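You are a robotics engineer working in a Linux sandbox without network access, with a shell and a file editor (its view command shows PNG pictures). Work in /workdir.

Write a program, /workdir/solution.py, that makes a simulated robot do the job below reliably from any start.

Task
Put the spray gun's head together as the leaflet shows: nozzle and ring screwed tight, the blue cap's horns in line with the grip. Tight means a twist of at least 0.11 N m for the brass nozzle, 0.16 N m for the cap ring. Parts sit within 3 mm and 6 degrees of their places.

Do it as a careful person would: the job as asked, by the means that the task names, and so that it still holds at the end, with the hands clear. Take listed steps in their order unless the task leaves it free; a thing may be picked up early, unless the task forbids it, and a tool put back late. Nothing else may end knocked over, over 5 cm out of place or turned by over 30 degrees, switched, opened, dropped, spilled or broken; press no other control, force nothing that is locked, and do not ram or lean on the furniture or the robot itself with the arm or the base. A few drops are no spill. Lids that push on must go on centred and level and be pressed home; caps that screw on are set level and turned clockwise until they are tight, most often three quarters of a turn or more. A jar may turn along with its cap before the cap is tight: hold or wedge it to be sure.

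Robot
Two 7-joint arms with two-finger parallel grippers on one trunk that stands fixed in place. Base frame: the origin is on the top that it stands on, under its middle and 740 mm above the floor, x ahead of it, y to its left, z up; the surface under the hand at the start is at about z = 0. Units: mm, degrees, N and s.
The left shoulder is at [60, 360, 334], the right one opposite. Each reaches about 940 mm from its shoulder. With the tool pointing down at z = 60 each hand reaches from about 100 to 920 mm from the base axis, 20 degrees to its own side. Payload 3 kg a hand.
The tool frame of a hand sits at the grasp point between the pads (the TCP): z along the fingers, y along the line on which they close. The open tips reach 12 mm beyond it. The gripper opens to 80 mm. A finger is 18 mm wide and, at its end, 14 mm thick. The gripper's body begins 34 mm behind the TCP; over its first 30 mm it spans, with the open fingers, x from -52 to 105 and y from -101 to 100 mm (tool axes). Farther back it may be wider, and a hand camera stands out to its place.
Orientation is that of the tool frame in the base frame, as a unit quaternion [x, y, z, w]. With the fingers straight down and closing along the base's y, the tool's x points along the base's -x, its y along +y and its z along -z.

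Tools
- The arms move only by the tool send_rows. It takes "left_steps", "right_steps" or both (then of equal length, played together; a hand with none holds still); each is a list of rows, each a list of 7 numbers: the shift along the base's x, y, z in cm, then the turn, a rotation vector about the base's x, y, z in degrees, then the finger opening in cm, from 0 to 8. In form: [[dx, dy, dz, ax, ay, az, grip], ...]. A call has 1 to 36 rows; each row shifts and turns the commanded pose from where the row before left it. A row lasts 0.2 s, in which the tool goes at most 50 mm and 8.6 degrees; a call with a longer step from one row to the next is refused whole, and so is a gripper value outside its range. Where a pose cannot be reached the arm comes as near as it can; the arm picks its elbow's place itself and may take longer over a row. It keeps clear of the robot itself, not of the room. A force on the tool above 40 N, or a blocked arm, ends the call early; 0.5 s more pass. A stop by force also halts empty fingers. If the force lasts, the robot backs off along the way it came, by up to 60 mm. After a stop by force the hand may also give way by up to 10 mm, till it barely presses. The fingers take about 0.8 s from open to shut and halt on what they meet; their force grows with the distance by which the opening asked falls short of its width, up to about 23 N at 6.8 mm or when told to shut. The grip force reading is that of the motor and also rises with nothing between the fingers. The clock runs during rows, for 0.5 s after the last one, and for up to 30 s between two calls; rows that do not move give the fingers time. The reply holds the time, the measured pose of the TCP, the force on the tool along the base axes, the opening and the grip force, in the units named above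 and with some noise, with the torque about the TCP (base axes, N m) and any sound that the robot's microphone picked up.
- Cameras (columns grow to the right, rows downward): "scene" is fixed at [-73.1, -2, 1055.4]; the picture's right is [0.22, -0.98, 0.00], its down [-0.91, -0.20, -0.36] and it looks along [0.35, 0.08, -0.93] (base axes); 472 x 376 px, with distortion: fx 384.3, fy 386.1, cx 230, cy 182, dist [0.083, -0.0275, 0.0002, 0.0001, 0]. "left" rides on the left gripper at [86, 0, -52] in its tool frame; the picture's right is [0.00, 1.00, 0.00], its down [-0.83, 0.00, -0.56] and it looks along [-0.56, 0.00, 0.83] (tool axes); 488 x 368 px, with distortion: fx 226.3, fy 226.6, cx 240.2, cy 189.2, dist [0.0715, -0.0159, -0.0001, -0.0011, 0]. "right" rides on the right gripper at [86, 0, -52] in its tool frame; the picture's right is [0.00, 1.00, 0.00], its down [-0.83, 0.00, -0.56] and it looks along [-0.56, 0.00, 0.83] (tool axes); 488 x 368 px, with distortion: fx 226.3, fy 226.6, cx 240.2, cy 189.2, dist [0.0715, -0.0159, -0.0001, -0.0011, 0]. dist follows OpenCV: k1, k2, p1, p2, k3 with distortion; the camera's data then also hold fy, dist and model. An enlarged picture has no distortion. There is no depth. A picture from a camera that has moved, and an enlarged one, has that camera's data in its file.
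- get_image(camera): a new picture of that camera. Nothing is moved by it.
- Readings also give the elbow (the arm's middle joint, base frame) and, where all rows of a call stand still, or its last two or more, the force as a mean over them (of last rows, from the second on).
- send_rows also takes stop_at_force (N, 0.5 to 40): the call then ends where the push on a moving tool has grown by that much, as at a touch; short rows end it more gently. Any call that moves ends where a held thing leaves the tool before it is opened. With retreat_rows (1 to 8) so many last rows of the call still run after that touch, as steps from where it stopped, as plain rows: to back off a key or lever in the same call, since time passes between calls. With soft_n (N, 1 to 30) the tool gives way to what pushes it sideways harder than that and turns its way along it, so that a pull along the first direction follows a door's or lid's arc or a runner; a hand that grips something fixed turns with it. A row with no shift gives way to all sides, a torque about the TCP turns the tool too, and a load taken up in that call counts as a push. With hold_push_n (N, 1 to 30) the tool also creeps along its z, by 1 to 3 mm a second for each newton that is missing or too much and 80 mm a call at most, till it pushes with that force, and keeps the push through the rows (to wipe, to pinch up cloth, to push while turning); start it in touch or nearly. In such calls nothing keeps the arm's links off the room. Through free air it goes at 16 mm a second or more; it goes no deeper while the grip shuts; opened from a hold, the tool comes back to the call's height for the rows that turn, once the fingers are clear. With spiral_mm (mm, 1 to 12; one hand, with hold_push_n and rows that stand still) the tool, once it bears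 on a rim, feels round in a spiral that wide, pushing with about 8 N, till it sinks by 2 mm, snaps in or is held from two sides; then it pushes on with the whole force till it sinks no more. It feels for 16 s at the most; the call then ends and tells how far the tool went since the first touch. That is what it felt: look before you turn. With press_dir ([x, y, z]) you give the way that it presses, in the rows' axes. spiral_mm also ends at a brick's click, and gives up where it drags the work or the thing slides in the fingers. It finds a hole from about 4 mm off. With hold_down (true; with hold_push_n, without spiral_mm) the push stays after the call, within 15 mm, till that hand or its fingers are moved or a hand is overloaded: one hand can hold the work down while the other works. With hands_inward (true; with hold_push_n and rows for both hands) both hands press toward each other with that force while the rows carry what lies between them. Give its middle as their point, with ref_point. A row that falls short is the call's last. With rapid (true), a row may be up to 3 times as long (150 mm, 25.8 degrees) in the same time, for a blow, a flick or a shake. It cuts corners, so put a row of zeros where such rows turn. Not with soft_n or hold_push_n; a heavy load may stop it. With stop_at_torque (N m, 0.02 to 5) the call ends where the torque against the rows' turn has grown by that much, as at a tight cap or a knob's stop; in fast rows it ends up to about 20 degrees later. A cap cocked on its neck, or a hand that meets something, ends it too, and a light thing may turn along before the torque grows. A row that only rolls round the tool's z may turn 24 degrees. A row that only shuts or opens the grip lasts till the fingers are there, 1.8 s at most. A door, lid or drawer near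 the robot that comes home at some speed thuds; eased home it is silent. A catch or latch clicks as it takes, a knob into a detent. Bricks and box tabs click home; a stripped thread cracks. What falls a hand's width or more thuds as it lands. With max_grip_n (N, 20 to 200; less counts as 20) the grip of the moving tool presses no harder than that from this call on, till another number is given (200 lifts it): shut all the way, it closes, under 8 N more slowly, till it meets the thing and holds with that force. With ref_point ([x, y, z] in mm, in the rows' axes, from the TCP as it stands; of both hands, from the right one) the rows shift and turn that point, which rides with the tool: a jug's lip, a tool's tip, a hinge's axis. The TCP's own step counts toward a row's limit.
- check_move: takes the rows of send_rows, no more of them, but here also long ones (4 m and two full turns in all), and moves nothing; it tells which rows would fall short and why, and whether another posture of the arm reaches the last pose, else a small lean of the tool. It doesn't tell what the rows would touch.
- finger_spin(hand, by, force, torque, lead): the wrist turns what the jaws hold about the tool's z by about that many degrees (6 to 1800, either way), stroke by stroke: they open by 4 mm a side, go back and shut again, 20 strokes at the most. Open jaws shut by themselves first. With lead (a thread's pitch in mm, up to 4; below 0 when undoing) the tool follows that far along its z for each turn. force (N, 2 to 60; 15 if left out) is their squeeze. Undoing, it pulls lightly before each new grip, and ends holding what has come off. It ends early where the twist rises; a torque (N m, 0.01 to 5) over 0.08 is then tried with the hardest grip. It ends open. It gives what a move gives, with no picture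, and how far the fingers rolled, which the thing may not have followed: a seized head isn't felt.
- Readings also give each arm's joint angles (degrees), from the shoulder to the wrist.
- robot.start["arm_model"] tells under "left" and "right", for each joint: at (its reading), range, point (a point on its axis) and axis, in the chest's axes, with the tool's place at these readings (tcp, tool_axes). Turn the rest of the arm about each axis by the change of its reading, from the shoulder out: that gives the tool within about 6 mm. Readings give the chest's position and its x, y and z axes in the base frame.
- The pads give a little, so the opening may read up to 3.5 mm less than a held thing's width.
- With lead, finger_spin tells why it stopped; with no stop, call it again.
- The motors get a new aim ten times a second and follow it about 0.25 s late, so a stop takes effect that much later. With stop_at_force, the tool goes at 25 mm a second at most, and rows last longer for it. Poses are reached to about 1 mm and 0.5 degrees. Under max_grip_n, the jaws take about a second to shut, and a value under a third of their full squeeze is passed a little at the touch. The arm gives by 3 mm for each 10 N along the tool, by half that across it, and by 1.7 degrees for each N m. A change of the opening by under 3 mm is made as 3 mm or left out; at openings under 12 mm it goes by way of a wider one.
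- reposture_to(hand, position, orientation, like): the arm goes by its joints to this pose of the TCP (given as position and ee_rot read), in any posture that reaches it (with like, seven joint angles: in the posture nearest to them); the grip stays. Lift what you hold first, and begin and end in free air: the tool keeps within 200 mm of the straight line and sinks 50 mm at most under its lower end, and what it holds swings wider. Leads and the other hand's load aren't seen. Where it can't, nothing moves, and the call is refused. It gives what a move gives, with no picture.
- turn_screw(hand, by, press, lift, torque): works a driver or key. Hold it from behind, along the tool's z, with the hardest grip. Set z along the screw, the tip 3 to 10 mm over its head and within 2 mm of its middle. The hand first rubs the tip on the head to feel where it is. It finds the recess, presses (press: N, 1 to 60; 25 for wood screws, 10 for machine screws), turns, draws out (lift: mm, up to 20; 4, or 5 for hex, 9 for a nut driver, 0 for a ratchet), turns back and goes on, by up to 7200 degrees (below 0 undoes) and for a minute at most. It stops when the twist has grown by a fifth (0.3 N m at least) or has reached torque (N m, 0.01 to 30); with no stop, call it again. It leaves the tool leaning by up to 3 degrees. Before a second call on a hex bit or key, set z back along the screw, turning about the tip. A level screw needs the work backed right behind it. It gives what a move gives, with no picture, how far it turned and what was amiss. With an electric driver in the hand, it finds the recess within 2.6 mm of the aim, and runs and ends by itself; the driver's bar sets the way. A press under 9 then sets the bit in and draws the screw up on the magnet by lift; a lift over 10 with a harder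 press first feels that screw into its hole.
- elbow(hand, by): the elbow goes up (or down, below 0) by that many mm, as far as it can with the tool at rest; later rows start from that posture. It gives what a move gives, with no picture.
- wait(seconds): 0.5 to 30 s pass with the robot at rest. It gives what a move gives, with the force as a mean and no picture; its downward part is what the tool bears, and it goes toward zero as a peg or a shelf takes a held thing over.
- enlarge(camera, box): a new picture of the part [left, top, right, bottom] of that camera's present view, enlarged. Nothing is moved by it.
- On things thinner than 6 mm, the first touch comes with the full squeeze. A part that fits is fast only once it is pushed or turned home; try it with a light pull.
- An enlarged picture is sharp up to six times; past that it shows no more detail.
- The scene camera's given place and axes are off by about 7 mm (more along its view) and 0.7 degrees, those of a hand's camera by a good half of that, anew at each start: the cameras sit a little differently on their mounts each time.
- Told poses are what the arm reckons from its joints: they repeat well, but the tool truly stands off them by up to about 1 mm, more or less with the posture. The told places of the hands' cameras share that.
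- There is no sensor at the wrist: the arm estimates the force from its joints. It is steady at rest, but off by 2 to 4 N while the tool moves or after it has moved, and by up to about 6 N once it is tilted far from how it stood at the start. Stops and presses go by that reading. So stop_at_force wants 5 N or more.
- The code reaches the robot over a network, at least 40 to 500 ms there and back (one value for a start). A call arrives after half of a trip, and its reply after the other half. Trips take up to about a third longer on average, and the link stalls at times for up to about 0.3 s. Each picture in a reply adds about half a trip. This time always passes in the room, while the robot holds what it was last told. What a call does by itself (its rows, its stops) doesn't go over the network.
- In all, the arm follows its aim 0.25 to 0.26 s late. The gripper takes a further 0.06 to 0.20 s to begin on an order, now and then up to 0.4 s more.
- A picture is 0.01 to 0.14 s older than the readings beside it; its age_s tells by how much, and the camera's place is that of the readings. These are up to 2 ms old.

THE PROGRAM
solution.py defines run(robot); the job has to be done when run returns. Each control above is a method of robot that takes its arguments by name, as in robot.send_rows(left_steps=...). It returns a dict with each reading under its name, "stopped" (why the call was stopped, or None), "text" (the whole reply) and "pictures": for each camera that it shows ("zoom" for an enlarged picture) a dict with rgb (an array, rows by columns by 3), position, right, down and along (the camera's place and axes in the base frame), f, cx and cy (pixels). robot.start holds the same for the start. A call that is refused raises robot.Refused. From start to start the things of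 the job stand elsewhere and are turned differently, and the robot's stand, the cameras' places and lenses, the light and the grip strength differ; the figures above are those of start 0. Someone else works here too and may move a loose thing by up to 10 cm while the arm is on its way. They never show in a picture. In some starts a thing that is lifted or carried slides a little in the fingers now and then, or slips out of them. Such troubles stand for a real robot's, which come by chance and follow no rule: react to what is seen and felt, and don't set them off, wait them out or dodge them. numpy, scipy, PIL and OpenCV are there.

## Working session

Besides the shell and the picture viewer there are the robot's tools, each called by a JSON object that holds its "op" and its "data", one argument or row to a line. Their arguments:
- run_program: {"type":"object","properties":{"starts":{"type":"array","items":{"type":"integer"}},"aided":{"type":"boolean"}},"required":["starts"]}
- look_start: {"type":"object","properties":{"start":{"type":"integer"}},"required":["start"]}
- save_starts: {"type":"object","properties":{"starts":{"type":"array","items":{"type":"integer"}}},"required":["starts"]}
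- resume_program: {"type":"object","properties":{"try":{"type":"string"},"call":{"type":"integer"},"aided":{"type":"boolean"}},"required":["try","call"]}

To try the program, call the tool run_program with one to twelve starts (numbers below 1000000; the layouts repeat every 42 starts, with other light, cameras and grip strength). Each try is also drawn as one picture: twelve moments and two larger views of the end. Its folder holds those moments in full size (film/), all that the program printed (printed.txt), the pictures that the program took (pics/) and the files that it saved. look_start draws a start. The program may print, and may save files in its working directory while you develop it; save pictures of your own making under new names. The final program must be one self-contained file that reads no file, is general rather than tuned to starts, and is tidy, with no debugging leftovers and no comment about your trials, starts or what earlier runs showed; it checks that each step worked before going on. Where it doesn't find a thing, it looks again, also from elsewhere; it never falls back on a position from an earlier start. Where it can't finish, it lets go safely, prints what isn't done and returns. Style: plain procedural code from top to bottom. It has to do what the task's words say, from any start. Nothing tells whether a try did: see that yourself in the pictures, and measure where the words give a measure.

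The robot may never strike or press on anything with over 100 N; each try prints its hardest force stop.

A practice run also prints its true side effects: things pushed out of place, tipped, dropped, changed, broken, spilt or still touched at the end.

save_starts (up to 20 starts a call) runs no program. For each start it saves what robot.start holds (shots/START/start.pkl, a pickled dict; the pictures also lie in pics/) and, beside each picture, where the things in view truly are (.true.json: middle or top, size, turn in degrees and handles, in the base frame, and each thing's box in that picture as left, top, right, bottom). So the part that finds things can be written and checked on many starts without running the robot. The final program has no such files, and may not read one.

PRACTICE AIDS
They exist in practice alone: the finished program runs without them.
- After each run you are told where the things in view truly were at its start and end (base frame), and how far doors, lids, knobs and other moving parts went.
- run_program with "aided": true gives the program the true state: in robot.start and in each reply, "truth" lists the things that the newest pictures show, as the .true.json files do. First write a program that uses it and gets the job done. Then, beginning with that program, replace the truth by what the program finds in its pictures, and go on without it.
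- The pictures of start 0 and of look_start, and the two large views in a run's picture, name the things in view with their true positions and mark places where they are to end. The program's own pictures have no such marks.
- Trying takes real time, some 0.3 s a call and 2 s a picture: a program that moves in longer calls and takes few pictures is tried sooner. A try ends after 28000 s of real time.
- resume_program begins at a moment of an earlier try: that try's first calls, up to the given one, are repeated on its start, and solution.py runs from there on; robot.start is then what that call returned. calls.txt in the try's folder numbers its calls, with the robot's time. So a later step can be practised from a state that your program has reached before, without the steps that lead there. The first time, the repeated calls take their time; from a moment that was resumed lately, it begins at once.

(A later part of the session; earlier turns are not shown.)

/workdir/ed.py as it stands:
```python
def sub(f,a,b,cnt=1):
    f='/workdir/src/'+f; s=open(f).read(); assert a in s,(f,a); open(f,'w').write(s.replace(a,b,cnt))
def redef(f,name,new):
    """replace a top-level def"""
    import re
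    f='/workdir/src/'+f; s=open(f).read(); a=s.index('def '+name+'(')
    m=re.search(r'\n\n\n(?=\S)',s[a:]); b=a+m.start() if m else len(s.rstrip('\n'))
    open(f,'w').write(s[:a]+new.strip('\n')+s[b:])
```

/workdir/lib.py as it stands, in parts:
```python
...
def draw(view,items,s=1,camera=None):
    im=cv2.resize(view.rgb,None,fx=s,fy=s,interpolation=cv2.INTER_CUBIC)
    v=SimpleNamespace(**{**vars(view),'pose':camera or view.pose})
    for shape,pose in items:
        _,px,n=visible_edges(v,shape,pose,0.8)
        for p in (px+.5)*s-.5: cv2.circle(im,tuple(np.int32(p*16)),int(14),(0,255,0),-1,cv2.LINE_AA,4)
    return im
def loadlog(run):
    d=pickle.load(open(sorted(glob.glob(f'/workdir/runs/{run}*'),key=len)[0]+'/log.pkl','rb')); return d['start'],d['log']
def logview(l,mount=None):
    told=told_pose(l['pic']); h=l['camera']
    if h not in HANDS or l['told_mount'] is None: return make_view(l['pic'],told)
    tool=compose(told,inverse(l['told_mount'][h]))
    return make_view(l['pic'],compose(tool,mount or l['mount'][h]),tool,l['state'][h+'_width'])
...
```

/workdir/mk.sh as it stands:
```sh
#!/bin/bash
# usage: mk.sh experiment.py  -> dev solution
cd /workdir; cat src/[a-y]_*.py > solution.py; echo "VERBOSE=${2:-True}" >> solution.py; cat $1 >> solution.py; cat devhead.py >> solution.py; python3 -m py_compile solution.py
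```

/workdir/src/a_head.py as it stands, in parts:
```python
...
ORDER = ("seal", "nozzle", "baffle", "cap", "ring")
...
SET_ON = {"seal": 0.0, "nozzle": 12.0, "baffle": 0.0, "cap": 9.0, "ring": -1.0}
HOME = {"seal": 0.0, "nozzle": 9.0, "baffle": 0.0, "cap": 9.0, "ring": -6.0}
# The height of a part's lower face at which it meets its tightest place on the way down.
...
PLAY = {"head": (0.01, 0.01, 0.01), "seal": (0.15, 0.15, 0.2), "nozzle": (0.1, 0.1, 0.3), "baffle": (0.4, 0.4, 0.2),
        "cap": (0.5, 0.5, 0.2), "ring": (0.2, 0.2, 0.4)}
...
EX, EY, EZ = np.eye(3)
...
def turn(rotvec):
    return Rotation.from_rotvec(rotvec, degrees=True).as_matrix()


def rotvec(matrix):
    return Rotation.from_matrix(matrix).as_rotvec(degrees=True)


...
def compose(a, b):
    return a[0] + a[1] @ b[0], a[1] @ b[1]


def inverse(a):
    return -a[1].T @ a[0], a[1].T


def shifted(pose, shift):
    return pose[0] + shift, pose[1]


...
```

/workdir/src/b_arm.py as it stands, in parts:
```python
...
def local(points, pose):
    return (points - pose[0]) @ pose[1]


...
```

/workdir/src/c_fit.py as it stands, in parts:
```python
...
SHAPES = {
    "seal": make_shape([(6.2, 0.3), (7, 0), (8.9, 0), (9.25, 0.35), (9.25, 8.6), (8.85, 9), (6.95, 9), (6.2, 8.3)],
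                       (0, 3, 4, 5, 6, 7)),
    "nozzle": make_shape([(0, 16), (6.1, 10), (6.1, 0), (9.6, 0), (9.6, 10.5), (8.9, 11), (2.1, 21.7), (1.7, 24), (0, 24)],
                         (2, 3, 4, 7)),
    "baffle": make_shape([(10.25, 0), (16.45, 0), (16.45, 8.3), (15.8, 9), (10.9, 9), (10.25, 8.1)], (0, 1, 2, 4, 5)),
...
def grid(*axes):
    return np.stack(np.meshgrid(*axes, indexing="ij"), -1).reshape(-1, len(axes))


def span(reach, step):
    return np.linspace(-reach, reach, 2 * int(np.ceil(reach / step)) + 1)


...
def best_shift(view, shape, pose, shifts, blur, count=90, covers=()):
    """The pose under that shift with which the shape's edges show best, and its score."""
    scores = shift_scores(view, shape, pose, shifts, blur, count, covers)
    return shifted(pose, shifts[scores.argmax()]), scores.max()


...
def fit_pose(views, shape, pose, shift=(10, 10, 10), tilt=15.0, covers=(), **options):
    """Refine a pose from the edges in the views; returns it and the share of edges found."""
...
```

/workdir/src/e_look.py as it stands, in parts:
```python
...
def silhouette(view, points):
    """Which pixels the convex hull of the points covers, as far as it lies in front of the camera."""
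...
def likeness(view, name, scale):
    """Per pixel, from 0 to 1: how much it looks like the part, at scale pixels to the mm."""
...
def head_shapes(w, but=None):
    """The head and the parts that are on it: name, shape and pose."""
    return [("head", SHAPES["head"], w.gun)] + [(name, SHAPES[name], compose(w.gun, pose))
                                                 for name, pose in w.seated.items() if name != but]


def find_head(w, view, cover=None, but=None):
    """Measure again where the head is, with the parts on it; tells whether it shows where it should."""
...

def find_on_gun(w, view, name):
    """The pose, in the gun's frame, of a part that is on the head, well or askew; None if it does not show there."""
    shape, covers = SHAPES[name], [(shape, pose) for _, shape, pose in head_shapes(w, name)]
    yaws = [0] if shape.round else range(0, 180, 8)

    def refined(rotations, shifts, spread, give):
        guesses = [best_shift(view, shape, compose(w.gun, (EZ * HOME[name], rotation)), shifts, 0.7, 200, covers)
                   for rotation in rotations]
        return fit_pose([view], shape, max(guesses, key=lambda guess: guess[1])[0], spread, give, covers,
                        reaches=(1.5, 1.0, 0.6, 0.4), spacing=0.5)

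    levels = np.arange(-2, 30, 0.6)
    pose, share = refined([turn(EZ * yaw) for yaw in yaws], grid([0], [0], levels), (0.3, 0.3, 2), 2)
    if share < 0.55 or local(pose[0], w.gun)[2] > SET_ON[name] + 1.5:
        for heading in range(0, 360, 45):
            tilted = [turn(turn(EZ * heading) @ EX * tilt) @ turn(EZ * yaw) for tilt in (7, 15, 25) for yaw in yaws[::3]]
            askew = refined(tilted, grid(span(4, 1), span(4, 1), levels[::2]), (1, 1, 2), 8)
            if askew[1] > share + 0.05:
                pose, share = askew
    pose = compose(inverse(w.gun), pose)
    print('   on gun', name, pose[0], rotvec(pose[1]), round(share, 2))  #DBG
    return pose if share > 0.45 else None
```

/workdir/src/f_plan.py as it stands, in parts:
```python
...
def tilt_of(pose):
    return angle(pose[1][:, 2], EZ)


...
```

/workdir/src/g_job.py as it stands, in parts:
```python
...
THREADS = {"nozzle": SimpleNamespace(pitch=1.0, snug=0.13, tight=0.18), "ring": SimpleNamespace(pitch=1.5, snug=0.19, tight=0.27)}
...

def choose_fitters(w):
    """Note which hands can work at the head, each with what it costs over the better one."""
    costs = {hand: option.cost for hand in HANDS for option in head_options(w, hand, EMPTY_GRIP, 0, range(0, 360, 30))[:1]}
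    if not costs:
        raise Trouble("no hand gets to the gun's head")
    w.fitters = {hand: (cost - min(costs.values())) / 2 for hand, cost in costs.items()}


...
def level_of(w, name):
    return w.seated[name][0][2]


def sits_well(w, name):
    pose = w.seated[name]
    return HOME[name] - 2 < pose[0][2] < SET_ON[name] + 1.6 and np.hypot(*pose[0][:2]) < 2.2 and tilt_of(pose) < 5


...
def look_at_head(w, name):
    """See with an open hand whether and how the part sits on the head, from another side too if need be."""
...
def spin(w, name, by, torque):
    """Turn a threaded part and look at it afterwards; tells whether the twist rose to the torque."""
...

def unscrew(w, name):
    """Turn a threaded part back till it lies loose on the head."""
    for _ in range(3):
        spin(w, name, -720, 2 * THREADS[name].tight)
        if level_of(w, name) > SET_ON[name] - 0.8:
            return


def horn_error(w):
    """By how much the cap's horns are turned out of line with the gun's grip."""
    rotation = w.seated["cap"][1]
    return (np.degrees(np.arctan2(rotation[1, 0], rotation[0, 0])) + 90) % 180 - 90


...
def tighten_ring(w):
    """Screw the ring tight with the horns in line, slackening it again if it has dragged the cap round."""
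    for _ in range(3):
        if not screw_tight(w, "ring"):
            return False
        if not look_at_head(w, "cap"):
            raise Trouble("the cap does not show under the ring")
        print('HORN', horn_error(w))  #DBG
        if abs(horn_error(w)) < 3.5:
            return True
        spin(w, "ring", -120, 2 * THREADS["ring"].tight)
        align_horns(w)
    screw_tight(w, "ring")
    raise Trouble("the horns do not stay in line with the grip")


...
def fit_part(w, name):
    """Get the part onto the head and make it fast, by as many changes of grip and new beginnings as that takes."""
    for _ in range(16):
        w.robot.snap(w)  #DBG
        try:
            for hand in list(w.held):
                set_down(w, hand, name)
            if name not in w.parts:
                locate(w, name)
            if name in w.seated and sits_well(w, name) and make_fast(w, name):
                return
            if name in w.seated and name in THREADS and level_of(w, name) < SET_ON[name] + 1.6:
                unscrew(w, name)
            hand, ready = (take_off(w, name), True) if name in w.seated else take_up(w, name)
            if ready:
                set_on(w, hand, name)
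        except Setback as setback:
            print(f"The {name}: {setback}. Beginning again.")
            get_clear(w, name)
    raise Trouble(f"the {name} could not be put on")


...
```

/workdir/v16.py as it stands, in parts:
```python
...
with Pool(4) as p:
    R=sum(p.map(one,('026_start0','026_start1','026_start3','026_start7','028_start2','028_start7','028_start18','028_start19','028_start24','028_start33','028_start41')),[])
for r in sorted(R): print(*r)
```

```bash
cd /workdir && grep -hE 'on gun nozzle|TRUTH.*brass|LEVEL nozzle|finger ' runs/028_start7/dbg.txt | sed -E 's/p\[.*q\[[^]]*\]//' | cut -c1-200; echo; for r in runs/026_start? runs/028_start{2,19,33}; do grep -hE 'on gun nozzle|LEVEL nozzle' $r/dbg.txt | sed -n '1,4p' | tr '\n' '|'; echo; done; grep -h 'on gun baffle\|on gun cap' runs/02[68]*/dbg.txt
```

```text
LEVEL nozzle [ 0.5  0.6 10.3]
LEVEL nozzle [ 0.5  0.6 10.3]
   on gun nozzle [-1.   0.3 10.7] [0.9 5.1 0. ] 0.66
  [103] 240.1 finger l {'by': -720, 'force': 15, 'torque': 0.36, 'lead': -1.0}   ['fingers rolled: -720.0', 'strokes: 5']
   on gun nozzle [-0.8  0.3 10.7] [1.  4.9 0. ] 0.66
     TRUTH brass nozzle [310.0, -5.0, 173.0] yaw -85.0 tilt 0 [161.0, 185.0]
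  [109] 307.4 finger l {'by': -720, 'force': 15, 'torque': 0.36, 'lead': -1.0}   ['fingers rolled: -720.0', 'strokes: 5']
   on gun nozzle [-1.   0.3 10.6] [0.9 5.2 0. ] 0.67
     TRUTH brass nozzle [310.0, -5.0, 173.0] yaw -85.0 tilt 0 [161.0, 185.0]
  [115] 376.9 finger l {'by': -720, 'force': 15, 'torque': 0.36, 'lead': -1.0}   ['fingers rolled: -720.0', 'strokes: 5']
   on gun nozzle [-0.9  0.2 10.6] [0.7 5.  0. ] 0.66
     TRUTH brass nozzle [310.0, -5.0, 173.0] yaw -85.0 tilt 0 [161.0, 185.0]
LEVEL nozzle [ 0.1 -0.  13.1]
LEVEL nozzle [ 0.1 -0.  13.1]
   on gun nozzle [-1.  -0.  10.8] [-1.2  4.8  0. ] 0.64
  [136] 468.8 finger l {'by': 1800, 'force': 15, 'torque': 0.13, 'lead': 1.0}  the twist at the wrist rose to the torque asked for ['fingers rolled: 1077.0', 'strokes: 8', 'stopped: the twist at the w
   on gun nozzle [-0.2 -0.4  8.6] [-1.   0.4  0. ] 0.75
     TRUTH brass nozzle [310.0, -5.0, 170.0] yaw -113.0 tilt 0 [158.0, 182.0]
  [142] 487.2 finger l {'by': 60, 'force': 15, 'torque': 0.18, 'lead': 1.0}  the twist at the wrist rose to the torque asked for ['fingers rolled: 32.0', 'strokes: 2', 'stopped: the twist at the wrist
   on gun nozzle [-0.1 -0.2  9. ] [-1.3  0.6 -0. ] 0.74
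     TRUTH brass nozzle [310.0, -5.0, 170.0] yaw -120.0 tilt 0 [158.0, 182.0]
  [247] 738.8 finger r {'by': 1800, 'force': 15, 'torque': 0.19, 'lead': 1.5}   ['stops so far: 1, the hardest at 40 N', 'fingers rolled: 970.0', 'strokes: 6']
  [253] 770.0 finger r {'by': 1800, 'force': 15, 'torque': 0.19, 'lead': 1.5}  the twist at the wrist rose to the torque asked for ['stops so far: 1, the hardest at 40 N', 'fingers rolled: 87.0', 'str
  [259] 788.9 finger r {'by': 60, 'force': 15, 'torque': 0.27, 'lead': 1.5}  the twist at the wrist rose to the torque asked for ['stops so far: 1, the hardest at 40 N', 'fingers rolled: 1.0', 'stroke

LEVEL nozzle [ 0.2  0.1 13. ]|LEVEL nozzle [ 0.2  0.1 13. ]|   on gun nozzle [ 0.4  0.1 11.8] [ 0.  -1.3 -0. ] 0.73|   on gun nozzle [0.  0.  9.3] [ 0.1  1.2 -0. ] 0.71|
LEVEL nozzle [-0.   0.3 11.2]|LEVEL nozzle [-0.   0.3 11.2]|   on gun nozzle [ 0.6 -0.2 11.5] [-0.7 -1.5  0. ] 0.67|   on gun nozzle [-0.3  0.   9. ] [ 0.7  1.6 -0. ] 0.69|
LEVEL nozzle [ 0.4 -0.1 11.1]|LEVEL nozzle [ 0.4 -0.1 11.1]|   on gun nozzle [ 0.6 -0.1 11.7] [-0.7 -1.8  0. ] 0.7|   on gun nozzle [-0.5  0.1  8.7] [0.3 1.4 0. ] 0.68|
LEVEL nozzle [-0.3  0.2 13.7]|LEVEL nozzle [-1.1  1.5 11.3]|   on gun nozzle [-0.1 -0.  12.1] [0.9 0.9 0. ] 0.68|   on gun nozzle [-0.1  0.   9.8] [ 1.5  0.3 -0. ] 0.81|
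LEVEL nozzle [ 0.6 -0.6 11. ]|LEVEL nozzle [ 0.6 -0.6 11. ]|   on gun nozzle [ 0.7 -0.2 11.3] [-1.  -1.8 -0. ] 0.68|   on gun nozzle [-0.7  0.1  8.6] [1.2 1.9 0. ] 0.7|
LEVEL nozzle [ 0.6  0.3 12. ]|LEVEL nozzle [ 0.6  0.3 12. ]|   on gun nozzle [ 0.1  0.  12. ] [ 0.  -1.5 -0. ] 0.76|   on gun nozzle [ 0.5 -0.5  8.9] [-1.  -1.7  0. ] 0.7|
LEVEL nozzle [ 0.2 -0.3 15.2]|LEVEL nozzle [ 0.5 -1.3 11.9]|   on gun nozzle [-0.   0.1 12.2] [-0.3  0.5 -0. ] 0.78|   on gun nozzle [0.1 0.1 9.3] [ 1.6 -0.4 -0. ] 0.72|
   on gun baffle [ 0.9  0.  -0.3] [0.2 0.2 0. ] 0.77
   on gun cap [ 0.4 -0.   8.9] [-0.   0.6  1.4] 0.79
   on gun cap [ 0.4 -0.7  9.3] [-1.3  0.2  0.5] 0.67
   on gun baffle [0.1 0.4 0.1] [-0.2  0.1  0. ] 0.76
   on gun cap [ 0.2 -0.2  8.6] [  0.8  -0.1 173.6] 0.72
   on gun cap [ 0.3 -0.2  9.3] [ -0.7  -0.4 172.4] 0.62
   on gun baffle [-0.3  0.1 -0.5] [-0.2  0.5 -0. ] 0.81
   on gun cap [-0.7 -0.6  8.4] [-0.3  0.4  0.2] 0.69
   on gun cap [-0.  -0.3  9.5] [ -1.2   0.  180. ] 0.65
   on gun baffle [-0.4  0.2  0.2] [-0.1 -0.8 -0. ] 0.65
   on gun cap [ 0.3 -0.8  8.8] [-0.  -0.2 -0.5] 0.82
   on gun cap [ 0.1 -0.3  9. ] [-0.1 -1.  -1.3] 0.69
   on gun baffle [-1.3  0.4  0.5] [-0.6  0.4  0. ] 0.75
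   on gun cap [-0.7 -0.4  8.8] [-0.2  0.2  7.1] 0.76
   on gun cap [-0.3 -0.8  8.6] [-0.1 -0.   0.9] 0.76
   on gun cap [-0.3 -0.5  8.7] [-0.2 -0.2 -0.2] 0.65
   on gun baffle [-0.3  0.6 -0.5] [-0.8  0.5 -0. ] 0.69
   on gun cap [ 0.3 -0.6  7.8] [-0.2  0.3 -0.1] 0.72
   on gun cap [-0.1 -0.5  9.3] [-0.2 -0.  -0.5] 0.64
   on gun baffle [-0.5 -0.2 -0.2] [-3.   0.3  0. ] 0.72
   on gun cap [-0.   0.1  8.1] [0.2 0.2 0.5] 0.73
   on gun cap [0.1 0.  8.8] [  0.3  -0.2 177.3] 0.71
   on gun baffle [ 0.4 -0.6 -0.1] [ 0.2 -0.  -0. ] 0.76
   on gun cap [-0.1  0.1  8.6] [0.  0.3 0.1] 0.79
   on gun cap [-0.7 -0.3  8.9] [-0.5  0.5 -0.8] 0.69
```

```bash
cd /workdir && cat > v17.py <<'E'
from lib import *
ims=[]
for run in ('028_start7','028_start2','026_start1'):
    st,log=loadlog(run)
    l=[l for l in log if l['by']=='look_at_head' and 'nozzle' in l['seated']][0]
    view=logview(l); w=SimpleNamespace(gun=l['gun'],seated=l['seated'])
    find_head(w,view,but='nozzle'); p=find_on_gun(w,view,'nozzle')
    items=[(s,q) for _,s,q in head_shapes(w,'nozzle')]
    cov=items
    for lv in (10.5,11.3,12.2):
        q,sh=fit_pose([view],SHAPES['nozzle'],compose(w.gun,(EZ*lv,np.eye(3))),(0.15,0.15,2),0.01,cov,reaches=(1.0,0.6,0.4),spacing=0.5); print(lv,local(q[0],w.gun),sh)
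    ims+=[view.rgb,draw(view,items+[(SHAPES['nozzle'],compose(w.gun,p))]),draw(view,items+[(SHAPES['nozzle'],compose(w.gun,(EZ*12.2,np.eye(3))))])]
    print(view.rgb.shape)
h,wd=ims[0].shape[:2]
ims=[cv2.resize(i[:,wd//5:-wd//5],(500,630)) for i in ims]
cv2.imwrite('/tmp/a.png',np.vstack([np.hstack(ims[k:k+3]) for k in (0,3)])[...,::-1])
E
python3 v17.py
```

```text
   head [309.38  -4.76 148.95] [-0.12  0.17 -0.07] 0.63
   on gun nozzle [-0.98  0.28 10.74] [0.91 5.1  0.  ] 0.66
10.5 [ 0.02  0.12 10.83] 0.5371998321485827
11.3 [ 0.01  0.11 11.65] 0.583269508786074
12.2 [ 0.02  0.12 12.01] 0.6591629438516147
(372, 488, 3)
   head [260.09  45.22 149.75] [-0.1   0.02  0.06] 0.56
   on gun nozzle [ 0.69 -0.21 11.27] [-0.96 -1.82 -0.  ] 0.68
10.5 [ 0.1   0.11 11.31] 0.6512103367893827
11.3 [ 0.11  0.11 11.33] 0.6448162776945325
12.2 [ 0.14  0.11 11.47] 0.6771533501059348
(372, 488, 3)
   head [309.95  -4.99 149.41] [-0.13  0.14  0.06] 0.64
   on gun nozzle [ 0.61 -0.21 11.45] [-0.7  -1.45  0.  ] 0.67
10.5 [ 0.14  0.04 11.49] 0.6272563779902779
11.3 [ 0.13  0.04 11.56] 0.6738295245869558
12.2 [ 0.12  0.04 11.59] 0.6583317871878962
(372, 488, 3)
```

View /tmp/a.png

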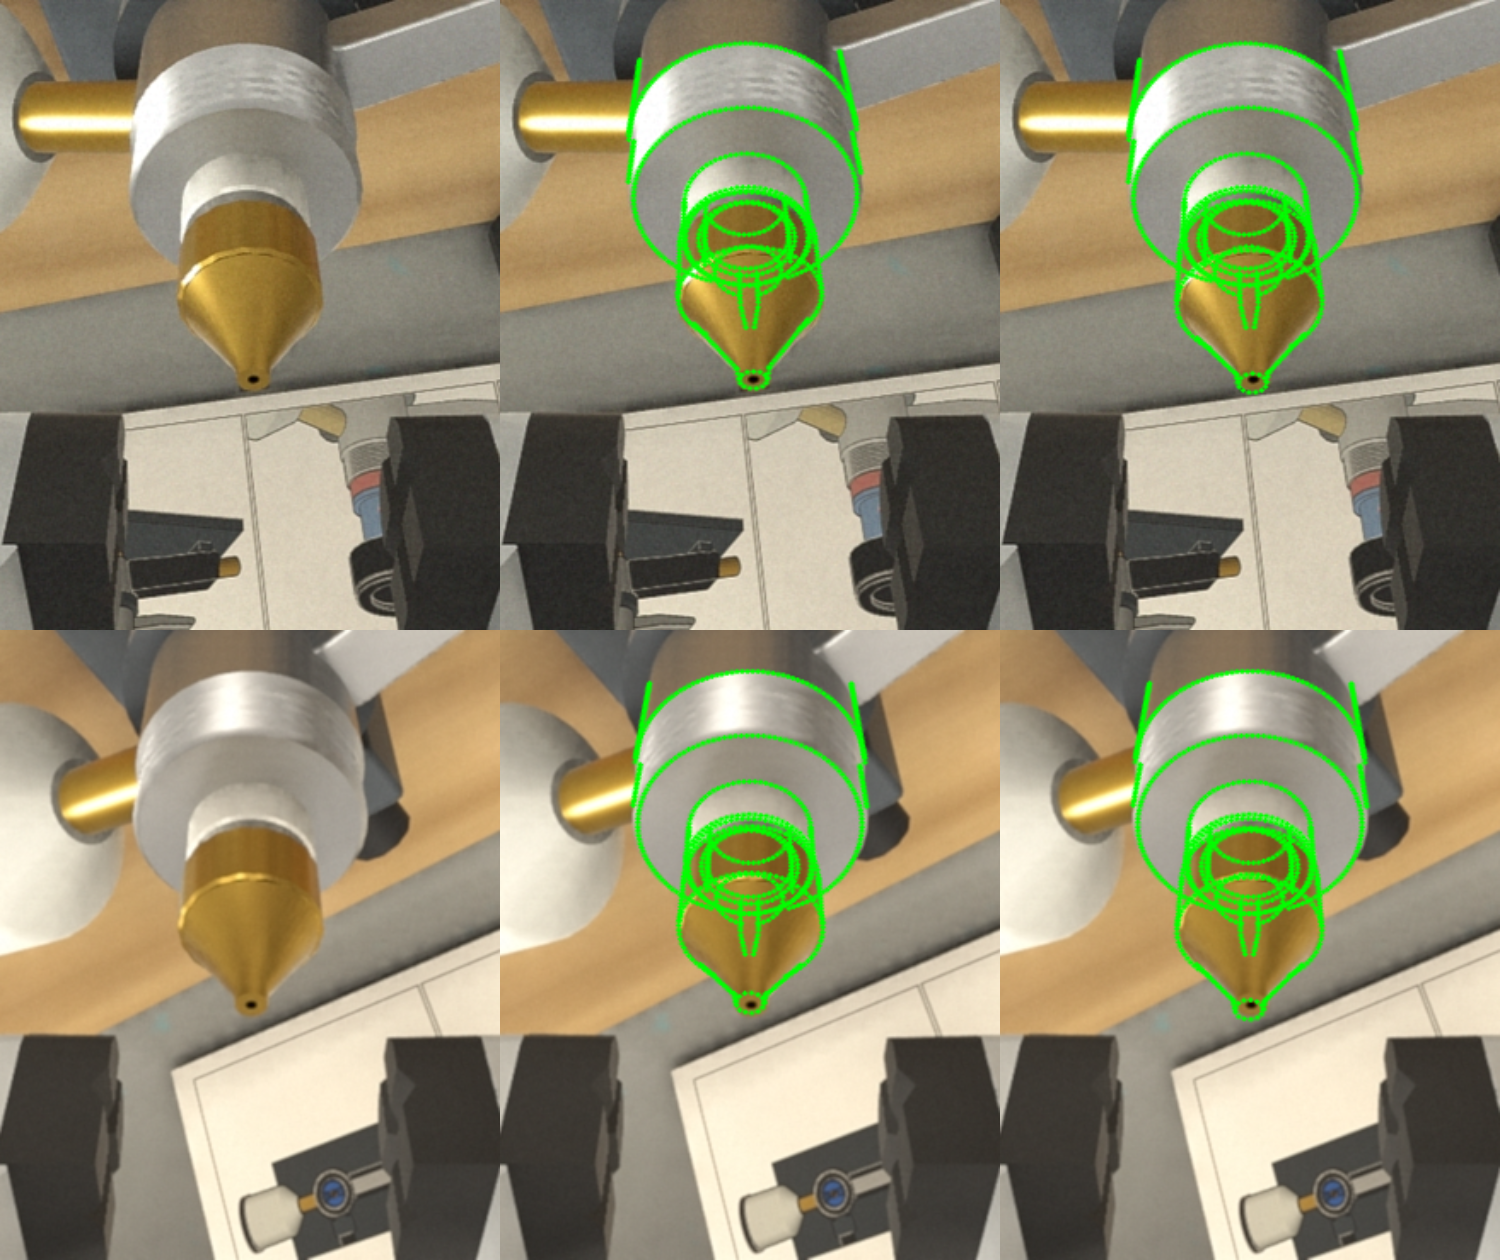

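```bash
cd /workdir && python3 - <<'E'
from ed import *
redef('e_look.py','find_on_gun','''
def find_on_gun(w, view, name):
    """The pose, in the gun's frame, of a part that is on the head, well or askew; None if it does not show there."""
    shape, covers = SHAPES[name], [(shape, pose) for _, shape, pose in head_shapes(w, name)]
    yaws, levels = [0] if shape.round else range(0, 180, 8), np.arange(HOME[name] - 2, 30, 0.6)

    def guess(rotations, shifts):
        return max((best_shift(view, shape, compose(w.gun, (np.zeros(3), rotation)), shifts, 0.7, 200, covers)
                    for rotation in rotations), key=lambda found: found[1])[0]

    def refined(pose, spread, give):
        return fit_pose([view], shape, pose, spread, give, covers, reaches=(1.2, 0.8, 0.5, 0.4), spacing=0.5)

    upright = guess([turn(EZ * yaw) for yaw in yaws], grid([0], [0], levels))
    pose, share = max((refined(shifted(upright, EZ * rise), (*PLAY[name][:2], 2), 0.3) for rise in span(0.9, 0.9)),
                      key=lambda fit: fit[1])
    if share < 0.5 or local(pose[0], w.gun)[2] > SET_ON[name] + 2:
        for heading in range(0, 360, 45):
            tilted = [turn(turn(EZ * heading) @ EX * tilt) @ turn(EZ * yaw) for tilt in (7, 15, 25) for yaw in yaws[::3]]
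            askew = refined(guess(tilted, grid(span(4, 1), span(4, 1), levels[::2])), (1, 1, 2), 8)
            if askew[1] > share + 0.08:
                pose, share = askew
    scale = view.focal / np.linalg.norm(pose[0] - view.pose[0])
    within = likeness(view, name, scale)[silhouette(view, pose[0] + shape.hull @ pose[1].T)]
    coloured = name in ("seal", "ring") or within.sum() > 0.15 * len(within)
    pose = compose(inverse(w.gun), pose)
    print('   on gun', name, pose[0], rotvec(pose[1]), round(share, 2), round(float(within.mean()), 2))  #DBG
    return pose if share > 0.43 and coloured else None
''')
sub('g_job.py','''    return HOME[name] - 2 < pose[0][2] < SET_ON[name] + 1.6 and np.hypot(*pose[0][:2]) < 2.2 and tilt_of(pose) < 5''',
'''    return HOME[name] - 2.2 < pose[0][2] < SET_ON[name] + 2.2 and np.hypot(*pose[0][:2]) < 2.2 and tilt_of(pose) < 5''')
sub('g_job.py','level_of(w, name) < SET_ON[name] + 1.6:','level_of(w, name) < SET_ON[name] + 2.2:')
redef('g_job.py','unscrew','''
def unscrew(w, name):
    """Turn a threaded part back till it rises no more."""
    for _ in range(4):
        before = level_of(w, name)
        spin(w, name, -540, 2 * THREADS[name].tight)
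        if level_of(w, name) > min(SET_ON[name] - 0.6, before - 0.5) > before - 0.5 or level_of(w, name) < before + 0.5:
            return
''')
sub('g_job.py','if level_of(w, name) > min(SET_ON[name] - 0.6, before - 0.5) > before - 0.5 or level_of(w, name) < before + 0.5:','if not before + 0.5 < level_of(w, name) < SET_ON[name] - 0.4:')
sub('g_job.py','''        if abs(horn_error(w)) < 3.5:
            return True''','''        if abs(horn_error(w)) < 3.2:
            return True''')
sub('g_job.py','''        choose_fitters(w)
''','''        choose_fitters(w)
        print('BARE', look_at_head(w, 'seal'))  #DBG
''')
E
cat > v18.py <<'E'
from lib import *
import sys,io,contextlib
from multiprocessing import Pool
def one(run):
    st,log=loadlog(run); seen=set(); out=[]
    for l in log:
        if l['by']!='look_at_head' or not l['seated']: continue
        view=logview(l); w=SimpleNamespace(gun=l['gun'],seated=l['seated'])
        top=max([ORDER.index(n) for n in l['seated']]+[-1]); name=ORDER[top]
        key=(top,round(l['seated'][name][0][2]))
        if key in seen: continue
        seen.add(key)
        for name in [name]+(['cap'] if key==(4,-6) else []):
            b=io.StringIO()
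            with contextlib.redirect_stdout(b):
                find_head(w,view,but=name); find_on_gun(w,view,name)
            out.append((name,key,run,b.getvalue().split('\n')[1]))
    return out
with Pool(2) as p:
    R=sum(p.map(one,('026_start0','026_start1','028_start2','028_start7','028_start18','028_start19','028_start33')),[])
for r in sorted(R): print(*r[1:])
E
OMP_NUM_THREADS=1 python3 v18.py
```

```text
(2, 0) 026_start0    on gun baffle [ 1.01  0.19 -0.44] [0.08 0.07 0.  ] 0.77 0.65
(2, 0) 026_start1    on gun baffle [ 0.2   0.46 -0.12] [-0.08  0.05  0.  ] 0.75 0.67
(2, 0) 028_start19    on gun baffle [-1.25  0.48  0.45] [-0.2   0.13  0.  ] 0.76 0.61
(2, 0) 028_start2    on gun baffle [-0.16  0.67 -0.43] [-0.21  0.15 -0.  ] 0.69 0.67
(2, 0) 028_start33    on gun baffle [-0.47  0.03 -0.33] [-0.05 -0.26  0.  ] 0.76 0.67
(2, 0) 028_start7    on gun baffle [ 0.51 -0.67  0.  ] [ 0.1  -0.04 -0.  ] 0.76 0.64
(3, 9) 026_start0    on gun cap [0.7  0.03 8.67] [-0.01  0.44  1.25] 0.78 0.82
(3, 9) 026_start1    on gun cap [ 0.41 -0.27  8.44] [  0.5   -0.   173.59] 0.72 0.82
(3, 9) 028_start19    on gun cap [-0.79 -0.41  8.73] [-0.16  0.05  7.17] 0.76 0.82
(3, 9) 028_start2    on gun cap [ 0.37 -0.63  7.74] [-0.16  0.24 -0.11] 0.71 0.82
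(3, 9) 028_start33    on gun cap [-0.01  0.13  8.08] [0.09 0.16 0.5 ] 0.73 0.87
(3, 9) 028_start7    on gun cap [-0.13  0.12  8.58] [0.03 0.2  0.09] 0.79 0.82
(4, -6) 026_start0    on gun cap [0.57 0.02 9.  ] [-0.29 -0.08  0.47] 0.72 0.73
(1, 3) 028_start18    on gun nozzle [1.54 1.58 6.83] [-29.78  23.36   1.01] 0.46 0.0
(1, 5) 028_start18    on gun nozzle [1.33 1.85 6.47] [-28.43  22.23   0.97] 0.35 0.0
(1, 6) 028_start18    on gun nozzle [0.55 0.84 5.27] [-27.27  19.5    1.22] 0.52 0.0
(1, 9) 026_start0    on gun nozzle [0.01 0.06 9.17] [ 0.06  0.14 -0.  ] 0.73 0.91
(1, 9) 026_start1    on gun nozzle [-0.04 -0.01  9.11] [ 0.22  0.12 -0.  ] 0.74 0.89
(1, 9) 028_start19    on gun nozzle [-0.04  0.11  9.06] [ 0.25 -0.1   0.  ] 0.76 0.77
(1, 9) 028_start2    on gun nozzle [-0.1  -0.    8.86] [-0.01  0.26  0.  ] 0.7 0.9
(1, 9) 028_start33    on gun nozzle [0.01 0.04 9.09] [ 0.25 -0.13 -0.  ] 0.7 0.8
(1, 9) 028_start7    on gun nozzle [-0.02 -0.05  8.9 ] [-0.19  0.07 -0.  ] 0.76 0.83
(1, 11) 028_start2    on gun nozzle [-0.11 -0.    8.97] [0.02 0.22 0.  ] 0.7 0.89
(1, 11) 028_start7    on gun nozzle [ 0.07  0.12 12.  ] [ 0.1  -0.23 -0.  ] 0.68 0.81
(1, 12) 026_start0    on gun nozzle [ 0.08  0.12 11.75] [ 0.07 -0.19 -0.  ] 0.74 0.84
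(1, 12) 026_start1    on gun nozzle [ 0.12  0.04 11.63] [-0.01 -0.23  0.  ] 0.66 0.83
(1, 12) 028_start19    on gun nozzle [ 0.01  0.03 11.89] [-0.04 -0.21 -0.  ] 0.76 0.84
(1, 12) 028_start2    on gun nozzle [ 0.16  0.09 11.45] [-0.1  -0.29 -0.  ] 0.69 0.81
(1, 12) 028_start33    on gun nozzle [-0.02  0.03 12.01] [-0.02  0.08 -0.  ] 0.78 0.84
(1, 12) 028_start7    on gun nozzle [ 0.06  0.12 11.99] [ 0.08 -0.24 -0.  ] 0.66 0.81
(4, -6) 026_start0    on gun ring [ 0.02  0.07 -5.34] [0.14 0.08 0.  ] 0.66 0.52
(4, -5) 026_start0    on gun ring [ 0.1   0.   -5.27] [ 0.01 -0.03 -0.  ] 0.7 0.57
(4, -5) 026_start1    on gun ring [-0.09  0.34 -5.16] [-0.33  0.18 -0.  ] 0.7 0.54
(4, -5) 028_start19    on gun ring [-0.13  0.05 -5.5 ] [ 0.08 -0.05 -0.  ] 0.68 0.48
(4, -5) 028_start2    on gun ring [-0.1   0.07 -5.42] [-0.09  0.59 -0.  ] 0.73 0.02
(4, -5) 028_start33    on gun ring [ 0.16 -0.08 -5.39] [-0.07  0.28 -0.  ] 0.79 0.57
(4, -5) 028_start7    on gun ring [ 0.14 -0.11 -5.15] [ 0.19 -0.28 -0.  ] 0.79 0.55
(4, -1) 026_start0    on gun ring [ 0.09  0.11 -1.1 ] [ 0.06 -0.2  -0.  ] 0.64 0.6
(4, -1) 026_start1    on gun ring [-0.07 -0.05 -0.87] [-0.34  0.12 -0.  ] 0.71 0.23
(4, -1) 028_start19    on gun ring [ 0.03  0.15 -0.86] [-0.02  0.36  0.  ] 0.71 0.47
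(4, -1) 028_start2    on gun ring [ 0.14  0.02 -1.07] [-0.6   0.15 -0.  ] 0.68 0.37
(4, -1) 028_start33    on gun ring [ 0.16  0.09 -0.65] [ 0.25  0.5  -0.  ] 0.73 0.49
(4, -1) 028_start7    on gun ring [-0.14 -0.06 -0.83] [-0.09 -0.07 -0.  ] 0.8 0.35
(0, 0) 026_start0    on gun seal [-0.04 -0.16  0.08] [-0.03 -0.24 -0.  ] 0.73 0.74
(0, 0) 026_start1    on gun seal [-0.01 -0.32 -0.41] [-0.03 -0.16 -0.  ] 0.57 0.06
(0, 0) 028_start18    on gun seal [ 0.18  0.13 -0.05] [ 0.05  0.19 -0.  ] 0.75 0.25
(0, 0) 028_start19    on gun seal [ 0.07 -0.2   0.13] [ 0.07  0.17 -0.  ] 0.71 0.19
(0, 0) 028_start2    on gun seal [ 0.12 -0.36  0.4 ] [ 0.13 -0.2  -0.  ] 0.62 0.1
(0, 0) 028_start33    on gun seal [ 0.26 -0.15 -0.16] [ 0.04  0.2  -0.  ] 0.56 0.21
(0, 0) 028_start7    on gun seal [-0.07 -0.18 -0.17] [ 0.07 -0.14 -0.  ] 0.68 0.35
```

```bash
cd /workdir && python3 - <<'E'
from ed import *
sub('a_head.py','"cap": 9.0, "ring": -6.0}','"cap": 9.0, "ring": -5.4}')
E
for s in 028_start2 028_start7 028_start19 028_start33 026_start0 026_start1 026_start3; do echo == $s; sed -n '/GRIP nozzle/,/LEVEL nozzle/p' runs/$s/dbg.txt | grep -E 'GRIP|DOWN|held|recognise' | sed -E 's/ +/ /g' | cut -c1-170 | grep -v 'recognise [^n]' | head -24; done
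```

```text
== 028_start2
GRIP nozzle left False [ 319.1 -120. 24.2] [-0.2 0.2 -1. ] [-0.7 -0.7 -0. ] [ 0. 12. 6.] 17.0
 held nozzle [ 0.1 12. 6.1] | [-0.5 12.1 5.7] ax[ 0. -57.3] y75 0.71 | [-5.1 12. 9.6] ax[ 0. -57.3] y-113 0.56
 held nozzle [ 0.1 12. 6.1] | [-0.3 12. 5.5] ax[ 0. -57.3] y75 0.77 | [-4.5 12.1 9. ] ax[ -0. -57.3] y19 0.63
DOWN nozzle [ 299.9 -170.8 19.7] 90.77169141814298
 recognise nozzle [ 309.3 -161.3 18.6] 89 [ 69. 87. 100.]
 recognise nozzle [ 309.3 -159.7 18.9] 89 [80. 70. 99.]
GRIP nozzle left False [ 307.5 -166.7 28.7] [-0.2 -0. -1. ] [ 0.8 -0.5 -0.2] [-3.7 0. 10.8] 8.4
 held nozzle [-3.3 0. 11.4] | [-4.2 0.1 11.6] ax[56.9 0. ] y168 0.74 | [-6.5 0.2 12.8] ax[57.2 0. ] y168 0.77
 held nozzle [-3.3 0. 11.4] | [-4.1 0.1 11.5] ax[56.9 -0. ] y168 0.68 | [-6.3 0.2 12.6] ax[57.3 0. ] y168 0.75
DOWN nozzle [ 317.5 -151.2 19.6] 95.35454711711539
 recognise nozzle [ 328.9 -160.3 18.8] 88 [ 82. 85. 100.]
 recognise nozzle [ 328.9 -160.1 18.1] 90 [77. 82. 99.]
GRIP nozzle left False [ 327.5 -159.3 25. ] [-0.4 0.2 -0.9] [-0.5 -0.9 0. ] [-6.2 0. 10.9] 2.5
 held nozzle [-6.4 -0. 10.9] | [-7.4 0.2 10.5] ax[51.6 -0. ] y-180 0.81 | [-7.7 0.2 10.7] ax[51.7 -0. ] y-180 0.81
 held nozzle [-6.4 -0. 10.9] | [-6.5 -0. 10.9] ax[50.6 0. ] y-180 0.72 | [-7.4 0.2 10.5] ax[51.5 -0.2] y180 0.85
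DOWN nozzle [ 333.2 -161.8 12.6] 15.961607038360821
 recognise nozzle [ 333.9 -162.7 20.5] 5 [80. 93. 96.]
 recognise nozzle [ 333.7 -162.5 21.3] 2 [75. 94. 88.]
GRIP nozzle left True [ 333.7 -162.5 22.1] [ 0. -0. -1.] [ 0.5 0.9 -0. ] [ 0. 0. 12.8] 0.7
 held nozzle [-0. 0. 12.8] | [-0.2 0.2 13.1] ax[-2. 0.3] y-90 0.83 | [-0.6 0.1 13.5] ax[-3.2 0.4] y-90 0.84
 [133] 246.1 repost l p[327.0, -126.5, 127.5] F[-1.3, 0.1, 4.1] T[-0.02, 0.05, -0.18] w0.0/18.9 q[60, 19, 1, 127, 0, 33, 31] dq14 stopped (left hand): the held thing left
 recognise nozzle [ 331.7 -138.4 21.1] 1 [67. 95. 99.]
 recognise nozzle [ 330.6 -136.4 21.2] 2 [73. 94. 98.]
GRIP nozzle left True [ 330.6 -136.4 21.9] [ 0. -0. -1.] [0.3 1. 0. ] [ 0. 0. 12.8] 1.1
== 028_start7
GRIP nozzle left False [229. -99.3 24.1] [ 0.3 0. -1. ] [-0.1 1. 0. ] [ 0. 12. 6.] 17.3
 held nozzle [-0.3 12. 6. ] | [-0. 11.8 6.1] ax[ 0. -57.3] y75 0.67 | [-4.5 12.1 10. ] ax[ 0. -57.3] y-153 0.56
 held nozzle [-0.3 12. 6. ] | [ 0.3 11.8 5.8] ax[ 0. -57.3] y75 0.70 | [-4. 12.1 9.6] ax[ 0. -57.3] y-65 0.64
DOWN nozzle [ 378.2 -199.3 19.3] 90.02877683238968
 recognise nozzle [ 376.7 -211.4 17.7] 91 [60. 84. 99.]
 recognise nozzle [ 376.2 -212.7 17.5] 93 [72. 81. 99.]
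GRIP nozzle left False [ 376.2 -211. 24.9] [-0. 0.4 -0.9] [-1. -0. 0.] [-6.4 0. 10.5] 3.0
 held nozzle [-5.8 0. 9.8] | [-6.2 0. 9.8] ax[52.4 -0.1] y179 0.68 | [-5.9 -0. 13. ] ax[43.5 0.2] y179 0.79
 held nozzle [-5.9 -0. 13. ] | [-6.2 0.1 12.9] ax[44. 0.1] y179 0.80 | [-11.7 0.2 16.9] ax[44.1 0.4] y180 0.85
DOWN nozzle [ 330.4 -212.1 10.2] 6.8274365502678505
 recognise nozzle [ 333. -213.8 21.1] 12 [72. 98. 97.]
 recognise nozzle [ 333.4 -213.7 20.4] 2 [81. 92. 99.]
GRIP nozzle left True [ 333.4 -213.7 22.2] [ 0. -0. -1.] [0.7 0.7 0. ] [ 0. 0. 13.8] 2.4
 held nozzle [-0.3 -0. 13.9] | [-0.3 0.1 13.9] ax[-1.8 0.2] y-165 0.80 | [-0.4 0.1 14.1] ax[-3. 0.2] y-165 0.82
 held nozzle [-0.3 -0. 13.9] | [-0.6 0.1 14.1] ax[-1.3 0.2] y-165 0.75 | [-0.9 0.1 14.6] ax[-3.4 0.2] y-165 0.78
 held nozzle [-0.3 -0. 13.9] | [-0.5 0.1 14.1] ax[-1.4 0.1] y-165 0.68 | [-0.8 0.2 14.7] ax[-4.4 -0. ] y-165 0.76
== 028_start19
GRIP nozzle right False [165.6 30.4 15. ] [ 0.3 0. -1. ] [ 0.1 -1. -0. ] [ 0. 12. 6.] 17.0
 held nozzle [ 0.5 12. 6.1] | [ 0.7 11.6 5.2] ax[ -0. -57.3] y105 0.78 | [-0.1 11.5 5.9] ax[ 0. -57.3] y57 0.73
 held nozzle [ 0.5 12. 6.1] | [ 0.7 11.7 5.2] ax[ -0. -57.3] y105 0.75 | [ 0.8 11.7 5.1] ax[ -0. -57.3] y153 0.76
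DOWN nozzle [293.5 187.8 19.6] 91.20308647137209
 recognise nozzle [304.2 189.9 18.1] 94 [61. 86. 98.]
 recognise nozzle [306. 189.4 17.9] 89 [77. 77. 98.]
GRIP nozzle right False [304.3 189.4 24.8] [-0.4 0. -0.9] [-0. -1. 0.] [-6.2 0. 10.9] 3.9
 held nozzle [-5.7 -0. 11. ] | [-6. 0. 11.] ax[51. -0.] y180 0.81 | [-5. 0. 12.8] ax[44.5 -0.1] y180 0.80
 held nozzle [-5.7 -0. 11. ] | [-5.8 0. 10.9] ax[51. -0.] y180 0.84 | [-5.9 0.1 11. ] ax[51. -0.1] y180 0.83
DOWN nozzle [312.7 188.4 12.2] 14.960291226479395
 recognise nozzle [313. 188.9 19.9] 4 [61. 97. 96.]
 recognise nozzle [312.5 188.8 21.2] 2 [71. 92. 96.]
GRIP nozzle right True [312.5 188.8 22. ] [-0. -0. -1.] [-0.5 0.9 -0. ] [ 0. 0. 12.8] 0.7
 held nozzle [-0.1 0. 13. ] | [-1. 0.1 13.5] ax[ 2.4 -0.1] y62 0.79 | [-1.4 0.1 13.7] ax[ 2.6 -0.3] y62 0.79
 held nozzle [-0.1 0. 13. ] | [-1.1 0. 13.6] ax[2.4 0.1] y62 0.77 | [-1.6 -0. 14. ] ax[2.5 0.1] y62 0.77
 held nozzle [-0.1 0. 13. ] | [-1. 0.1 13.6] ax[ 2.5 -0.2] y62 0.78 | [-1.4 0.1 13.8] ax[ 2.7 -0.3] y62 0.78
== 028_start33
GRIP nozzle right False [236.6 16.4 25.5] [ 0.6 -0.3 -0.7] [-0.4 -0.9 0. ] [ 0.7 0. 12.2] 4.6
 held nozzle [ 0.4 0. 12.3] | [ 0.9 -0.1 12.1] ax[-40.4 0.7] y-1 0.77 | [ 1.3 -0.2 11.9] ax[-40.5 0.9] y-1 0.77
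 held nozzle [ 0.4 0. 12.3] | [ 1. -0.1 12. ] ax[-40.5 0.7] y-1 0.78 | [-1. 0. 13.1] ax[-38.6 0.4] y-0 0.83
DOWN nozzle [ 382.4 -111.3 13.3] 15.478348697517761
 recognise nozzle [ 385.8 -111.3 21.3] 3 [84. 92. 99.]
 recognise nozzle [ 384.7 -112.1 21.1] 2 [82. 94. 99.]
GRIP nozzle right True [ 384.7 -112.1 22.3] [-0. -0. -1.] [ 1. 0. -0.] [ 0. 0. 13.2] 0.8
 held nozzle [ 0.5 -0. 13.2] | [-0.5 -0.1 13.1] ax[1.9 0. ] y0 0.82 | [-0.7 -0.1 13.7] ax[-2.5 0.3] y0 0.84
 held nozzle [ 0.5 -0. 13.2] | [-0.4 -0.1 13.5] ax[-1.2 -0.2] y0 0.75 | [-0.9 -0.1 14. ] ax[-2.2 -0.2] y0 0.79
 held nozzle [ 0.5 -0. 13.2] | [-0.5 -0.1 13.2] ax[ 1.8 -0.4] y0 0.79 | [-0.8 -0. 13.9] ax[-2.2 -0.2] y0 0.81
== 026_start0
GRIP nozzle left False [ 258.1 -149.2 25.1] [ 0.2 -0.1 -1. ] [ 0.6 0.8 -0. ] [-6.6 0. 8.2] 4.3
 held nozzle [-6.4 0. 8.3] | [-7.3 -0. 8.5] ax[56. 0.] y180 0.82 | [-7.7 -0. 8.7] ax[56.1 0. ] y180 0.81
 held nozzle [-6.4 0. 8.3] | [-7.3 -0. 8.6] ax[56. 0.] y180 0.84 | [-7.6 -0. 8.8] ax[56. 0.] y180 0.84
DOWN nozzle [ 221.7 -112.2 14.9] 29.974287020873216
 recognise nozzle [ 219.5 -109.7 22.3] 7 [79. 98. 98.]
 recognise nozzle [ 219.5 -111.9 21.2] 1 [72. 92. 99.]
GRIP nozzle left True [ 219.5 -111.9 21.9] [ 0. 0. -1.] [-0.7 0.7 0. ] [ 0. 0. 12.8] 0.7
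 held nozzle [ 0.3 0. 13.1] | [-0.1 -0. 13.4] ax[1.8 0.2] y-45 0.81 | [-0.3 -0.1 13.5] ax[2. 0.3] y-45 0.82
 held nozzle [ 0.3 0. 13.1] | [-0.3 -0.1 13.6] ax[1.3 0.2] y-45 0.70 | [-0.3 -0. 14.1] ax[-3.5 -0. ] y-45 0.75
 held nozzle [-0.3 -0. 14.1] | [-0.1 -0. 14. ] ax[-3.8 -0.1] y-45 0.77 | [-0.1 -0. 14. ] ax[-3.9 -0.1] y-45 0.78
== 026_start1
GRIP nozzle left False [180.3 -15.4 15.5] [-0.3 -0. -1. ] [-0.2 1. 0. ] [5. 0. 9.1] 14.4
 held nozzle [ 5.3 -0. 8.8] | [5.7 0.1 8.1] ax[-55.5 0. ] y-0 0.79 | [5.8 0.1 8. ] ax[-55.5 0. ] y-0 0.82
 held nozzle [ 5.3 -0. 8.8] | [5.7 0. 8.1] ax[-55.5 0. ] y-0 0.83 | [5.7 0. 8.1] ax[-55.6 0. ] y-0 0.84
DOWN nozzle [148.1 -80.5 10.5] 92.00274647869925
 recognise nozzle [154.4 -91.6 8.8] 91 [78. 95. 99.]
 recognise nozzle [152. -91.6 8.9] 93 [77. 93. 99.]
GRIP nozzle left False [150.6 -89.3 15.7] [-0.2 0.3 -0.9] [-0.9 -0.5 0. ] [-6.5 0. 9.1] 3.6
 held nozzle [-6.4 -0. 9.4] | [-7.1 0.2 9.7] ax[54.5 -0. ] y-180 0.64 | [-5.8 0.1 12.7] ax[44.4 -0.2] y-180 0.79
 held nozzle [-5.8 0.1 12.7] | [-5.9 0.1 12.7] ax[44.5 -0.2] y-180 0.80 | [-10.3 0. 13.1] ax[52.5 -0.1] y-180 0.85
DOWN nozzle [507.8 211.2 4.4] 22.75495716999379
 recognise nozzle [510.2 213.3 12.1] 1 [75. 94. 98.]
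 recognise nozzle [510.9 213.1 12.2] 2 [73. 95. 98.]
GRIP nozzle left True [510.9 213.1 12.9] [ 0. -0. -1.] [0.5 0.9 0. ] [ 0. 0. 12.8] 0.7
 held nozzle [ 0.1 -0. 12.3] | [ 0.1 0.1 12.7] ax[-2.1 0.1] y30 0.82 | [-0.1 0.1 12.9] ax[-2.6 0.1] y30 0.82
 held nozzle [ 0.1 -0. 12.3] | [-0.2 0. 12.7] ax[-0. -0.] y30 0.73 | [-0.4 0. 13.1] ax[-2.6 0. ] y30 0.74
 held nozzle [ 0.1 -0. 12.3] | [-0.1 0. 12.8] ax[-0.9 0. ] y30 0.71 | [-0.3 0. 13.1] ax[-2.6 0.1] y30 0.73
== 026_start3
GRIP nozzle left False [ 233.8 -252.5 19.4] [-0.1 0.3 -1. ] [-0.6 -0.8 -0.2] [-3.6 0. 11.2] 7.8
 held nozzle [-3.6 -0. 11.5] | [-3.9 0.1 11.5] ax[55.7 -0. ] y168 0.78 | [-4. 0.1 11.6] ax[55.7 -0. ] y168 0.77
 held nozzle [-3.6 -0. 11.5] | [-4. 0.1 11.5] ax[56.4 0. ] y168 0.79 | [-4.4 0.1 11.6] ax[56.4 0. ] y168 0.79
DOWN nozzle [ 233.6 -165.2 14.7] 31.684905976798394
 recognise nozzle [ 234.9 -167.8 22.2] 2 [85. 98. 99.]
 recognise nozzle [ 235.8 -167.9 21.2] 1 [82. 95. 98.]
GRIP nozzle left True [ 235.8 -167.9 21.9] [ 0. -0. -1.] [0.9 0.5 0. ] [ 0. 0. 12.8] 0.7
 held nozzle [-0.6 0. 12.7] | [ 0. 0.1 13. ] ax[-1.9 0.1] y15 0.76 | [-0.5 -0. 13.6] ax[-2.7 0.6] y15 0.78
 held nozzle [-0.6 0. 12.7] | [-0.2 -0. 13.3] ax[-1.9 0.1] y15 0.71 | [-0.4 -0.1 13.6] ax[-3.2 0.4] y15 0.72
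 held nozzle [-0.6 0. 12.7] | [-0.3 0. 13.3] ax[-1.7 -0.1] y15 0.76 | [-0.5 -0. 13.6] ax[-2.4 -0. ] y15 0.75
```

```bash
cd /workdir && ./mk.sh e0.py False
```

```text
(no output)
```

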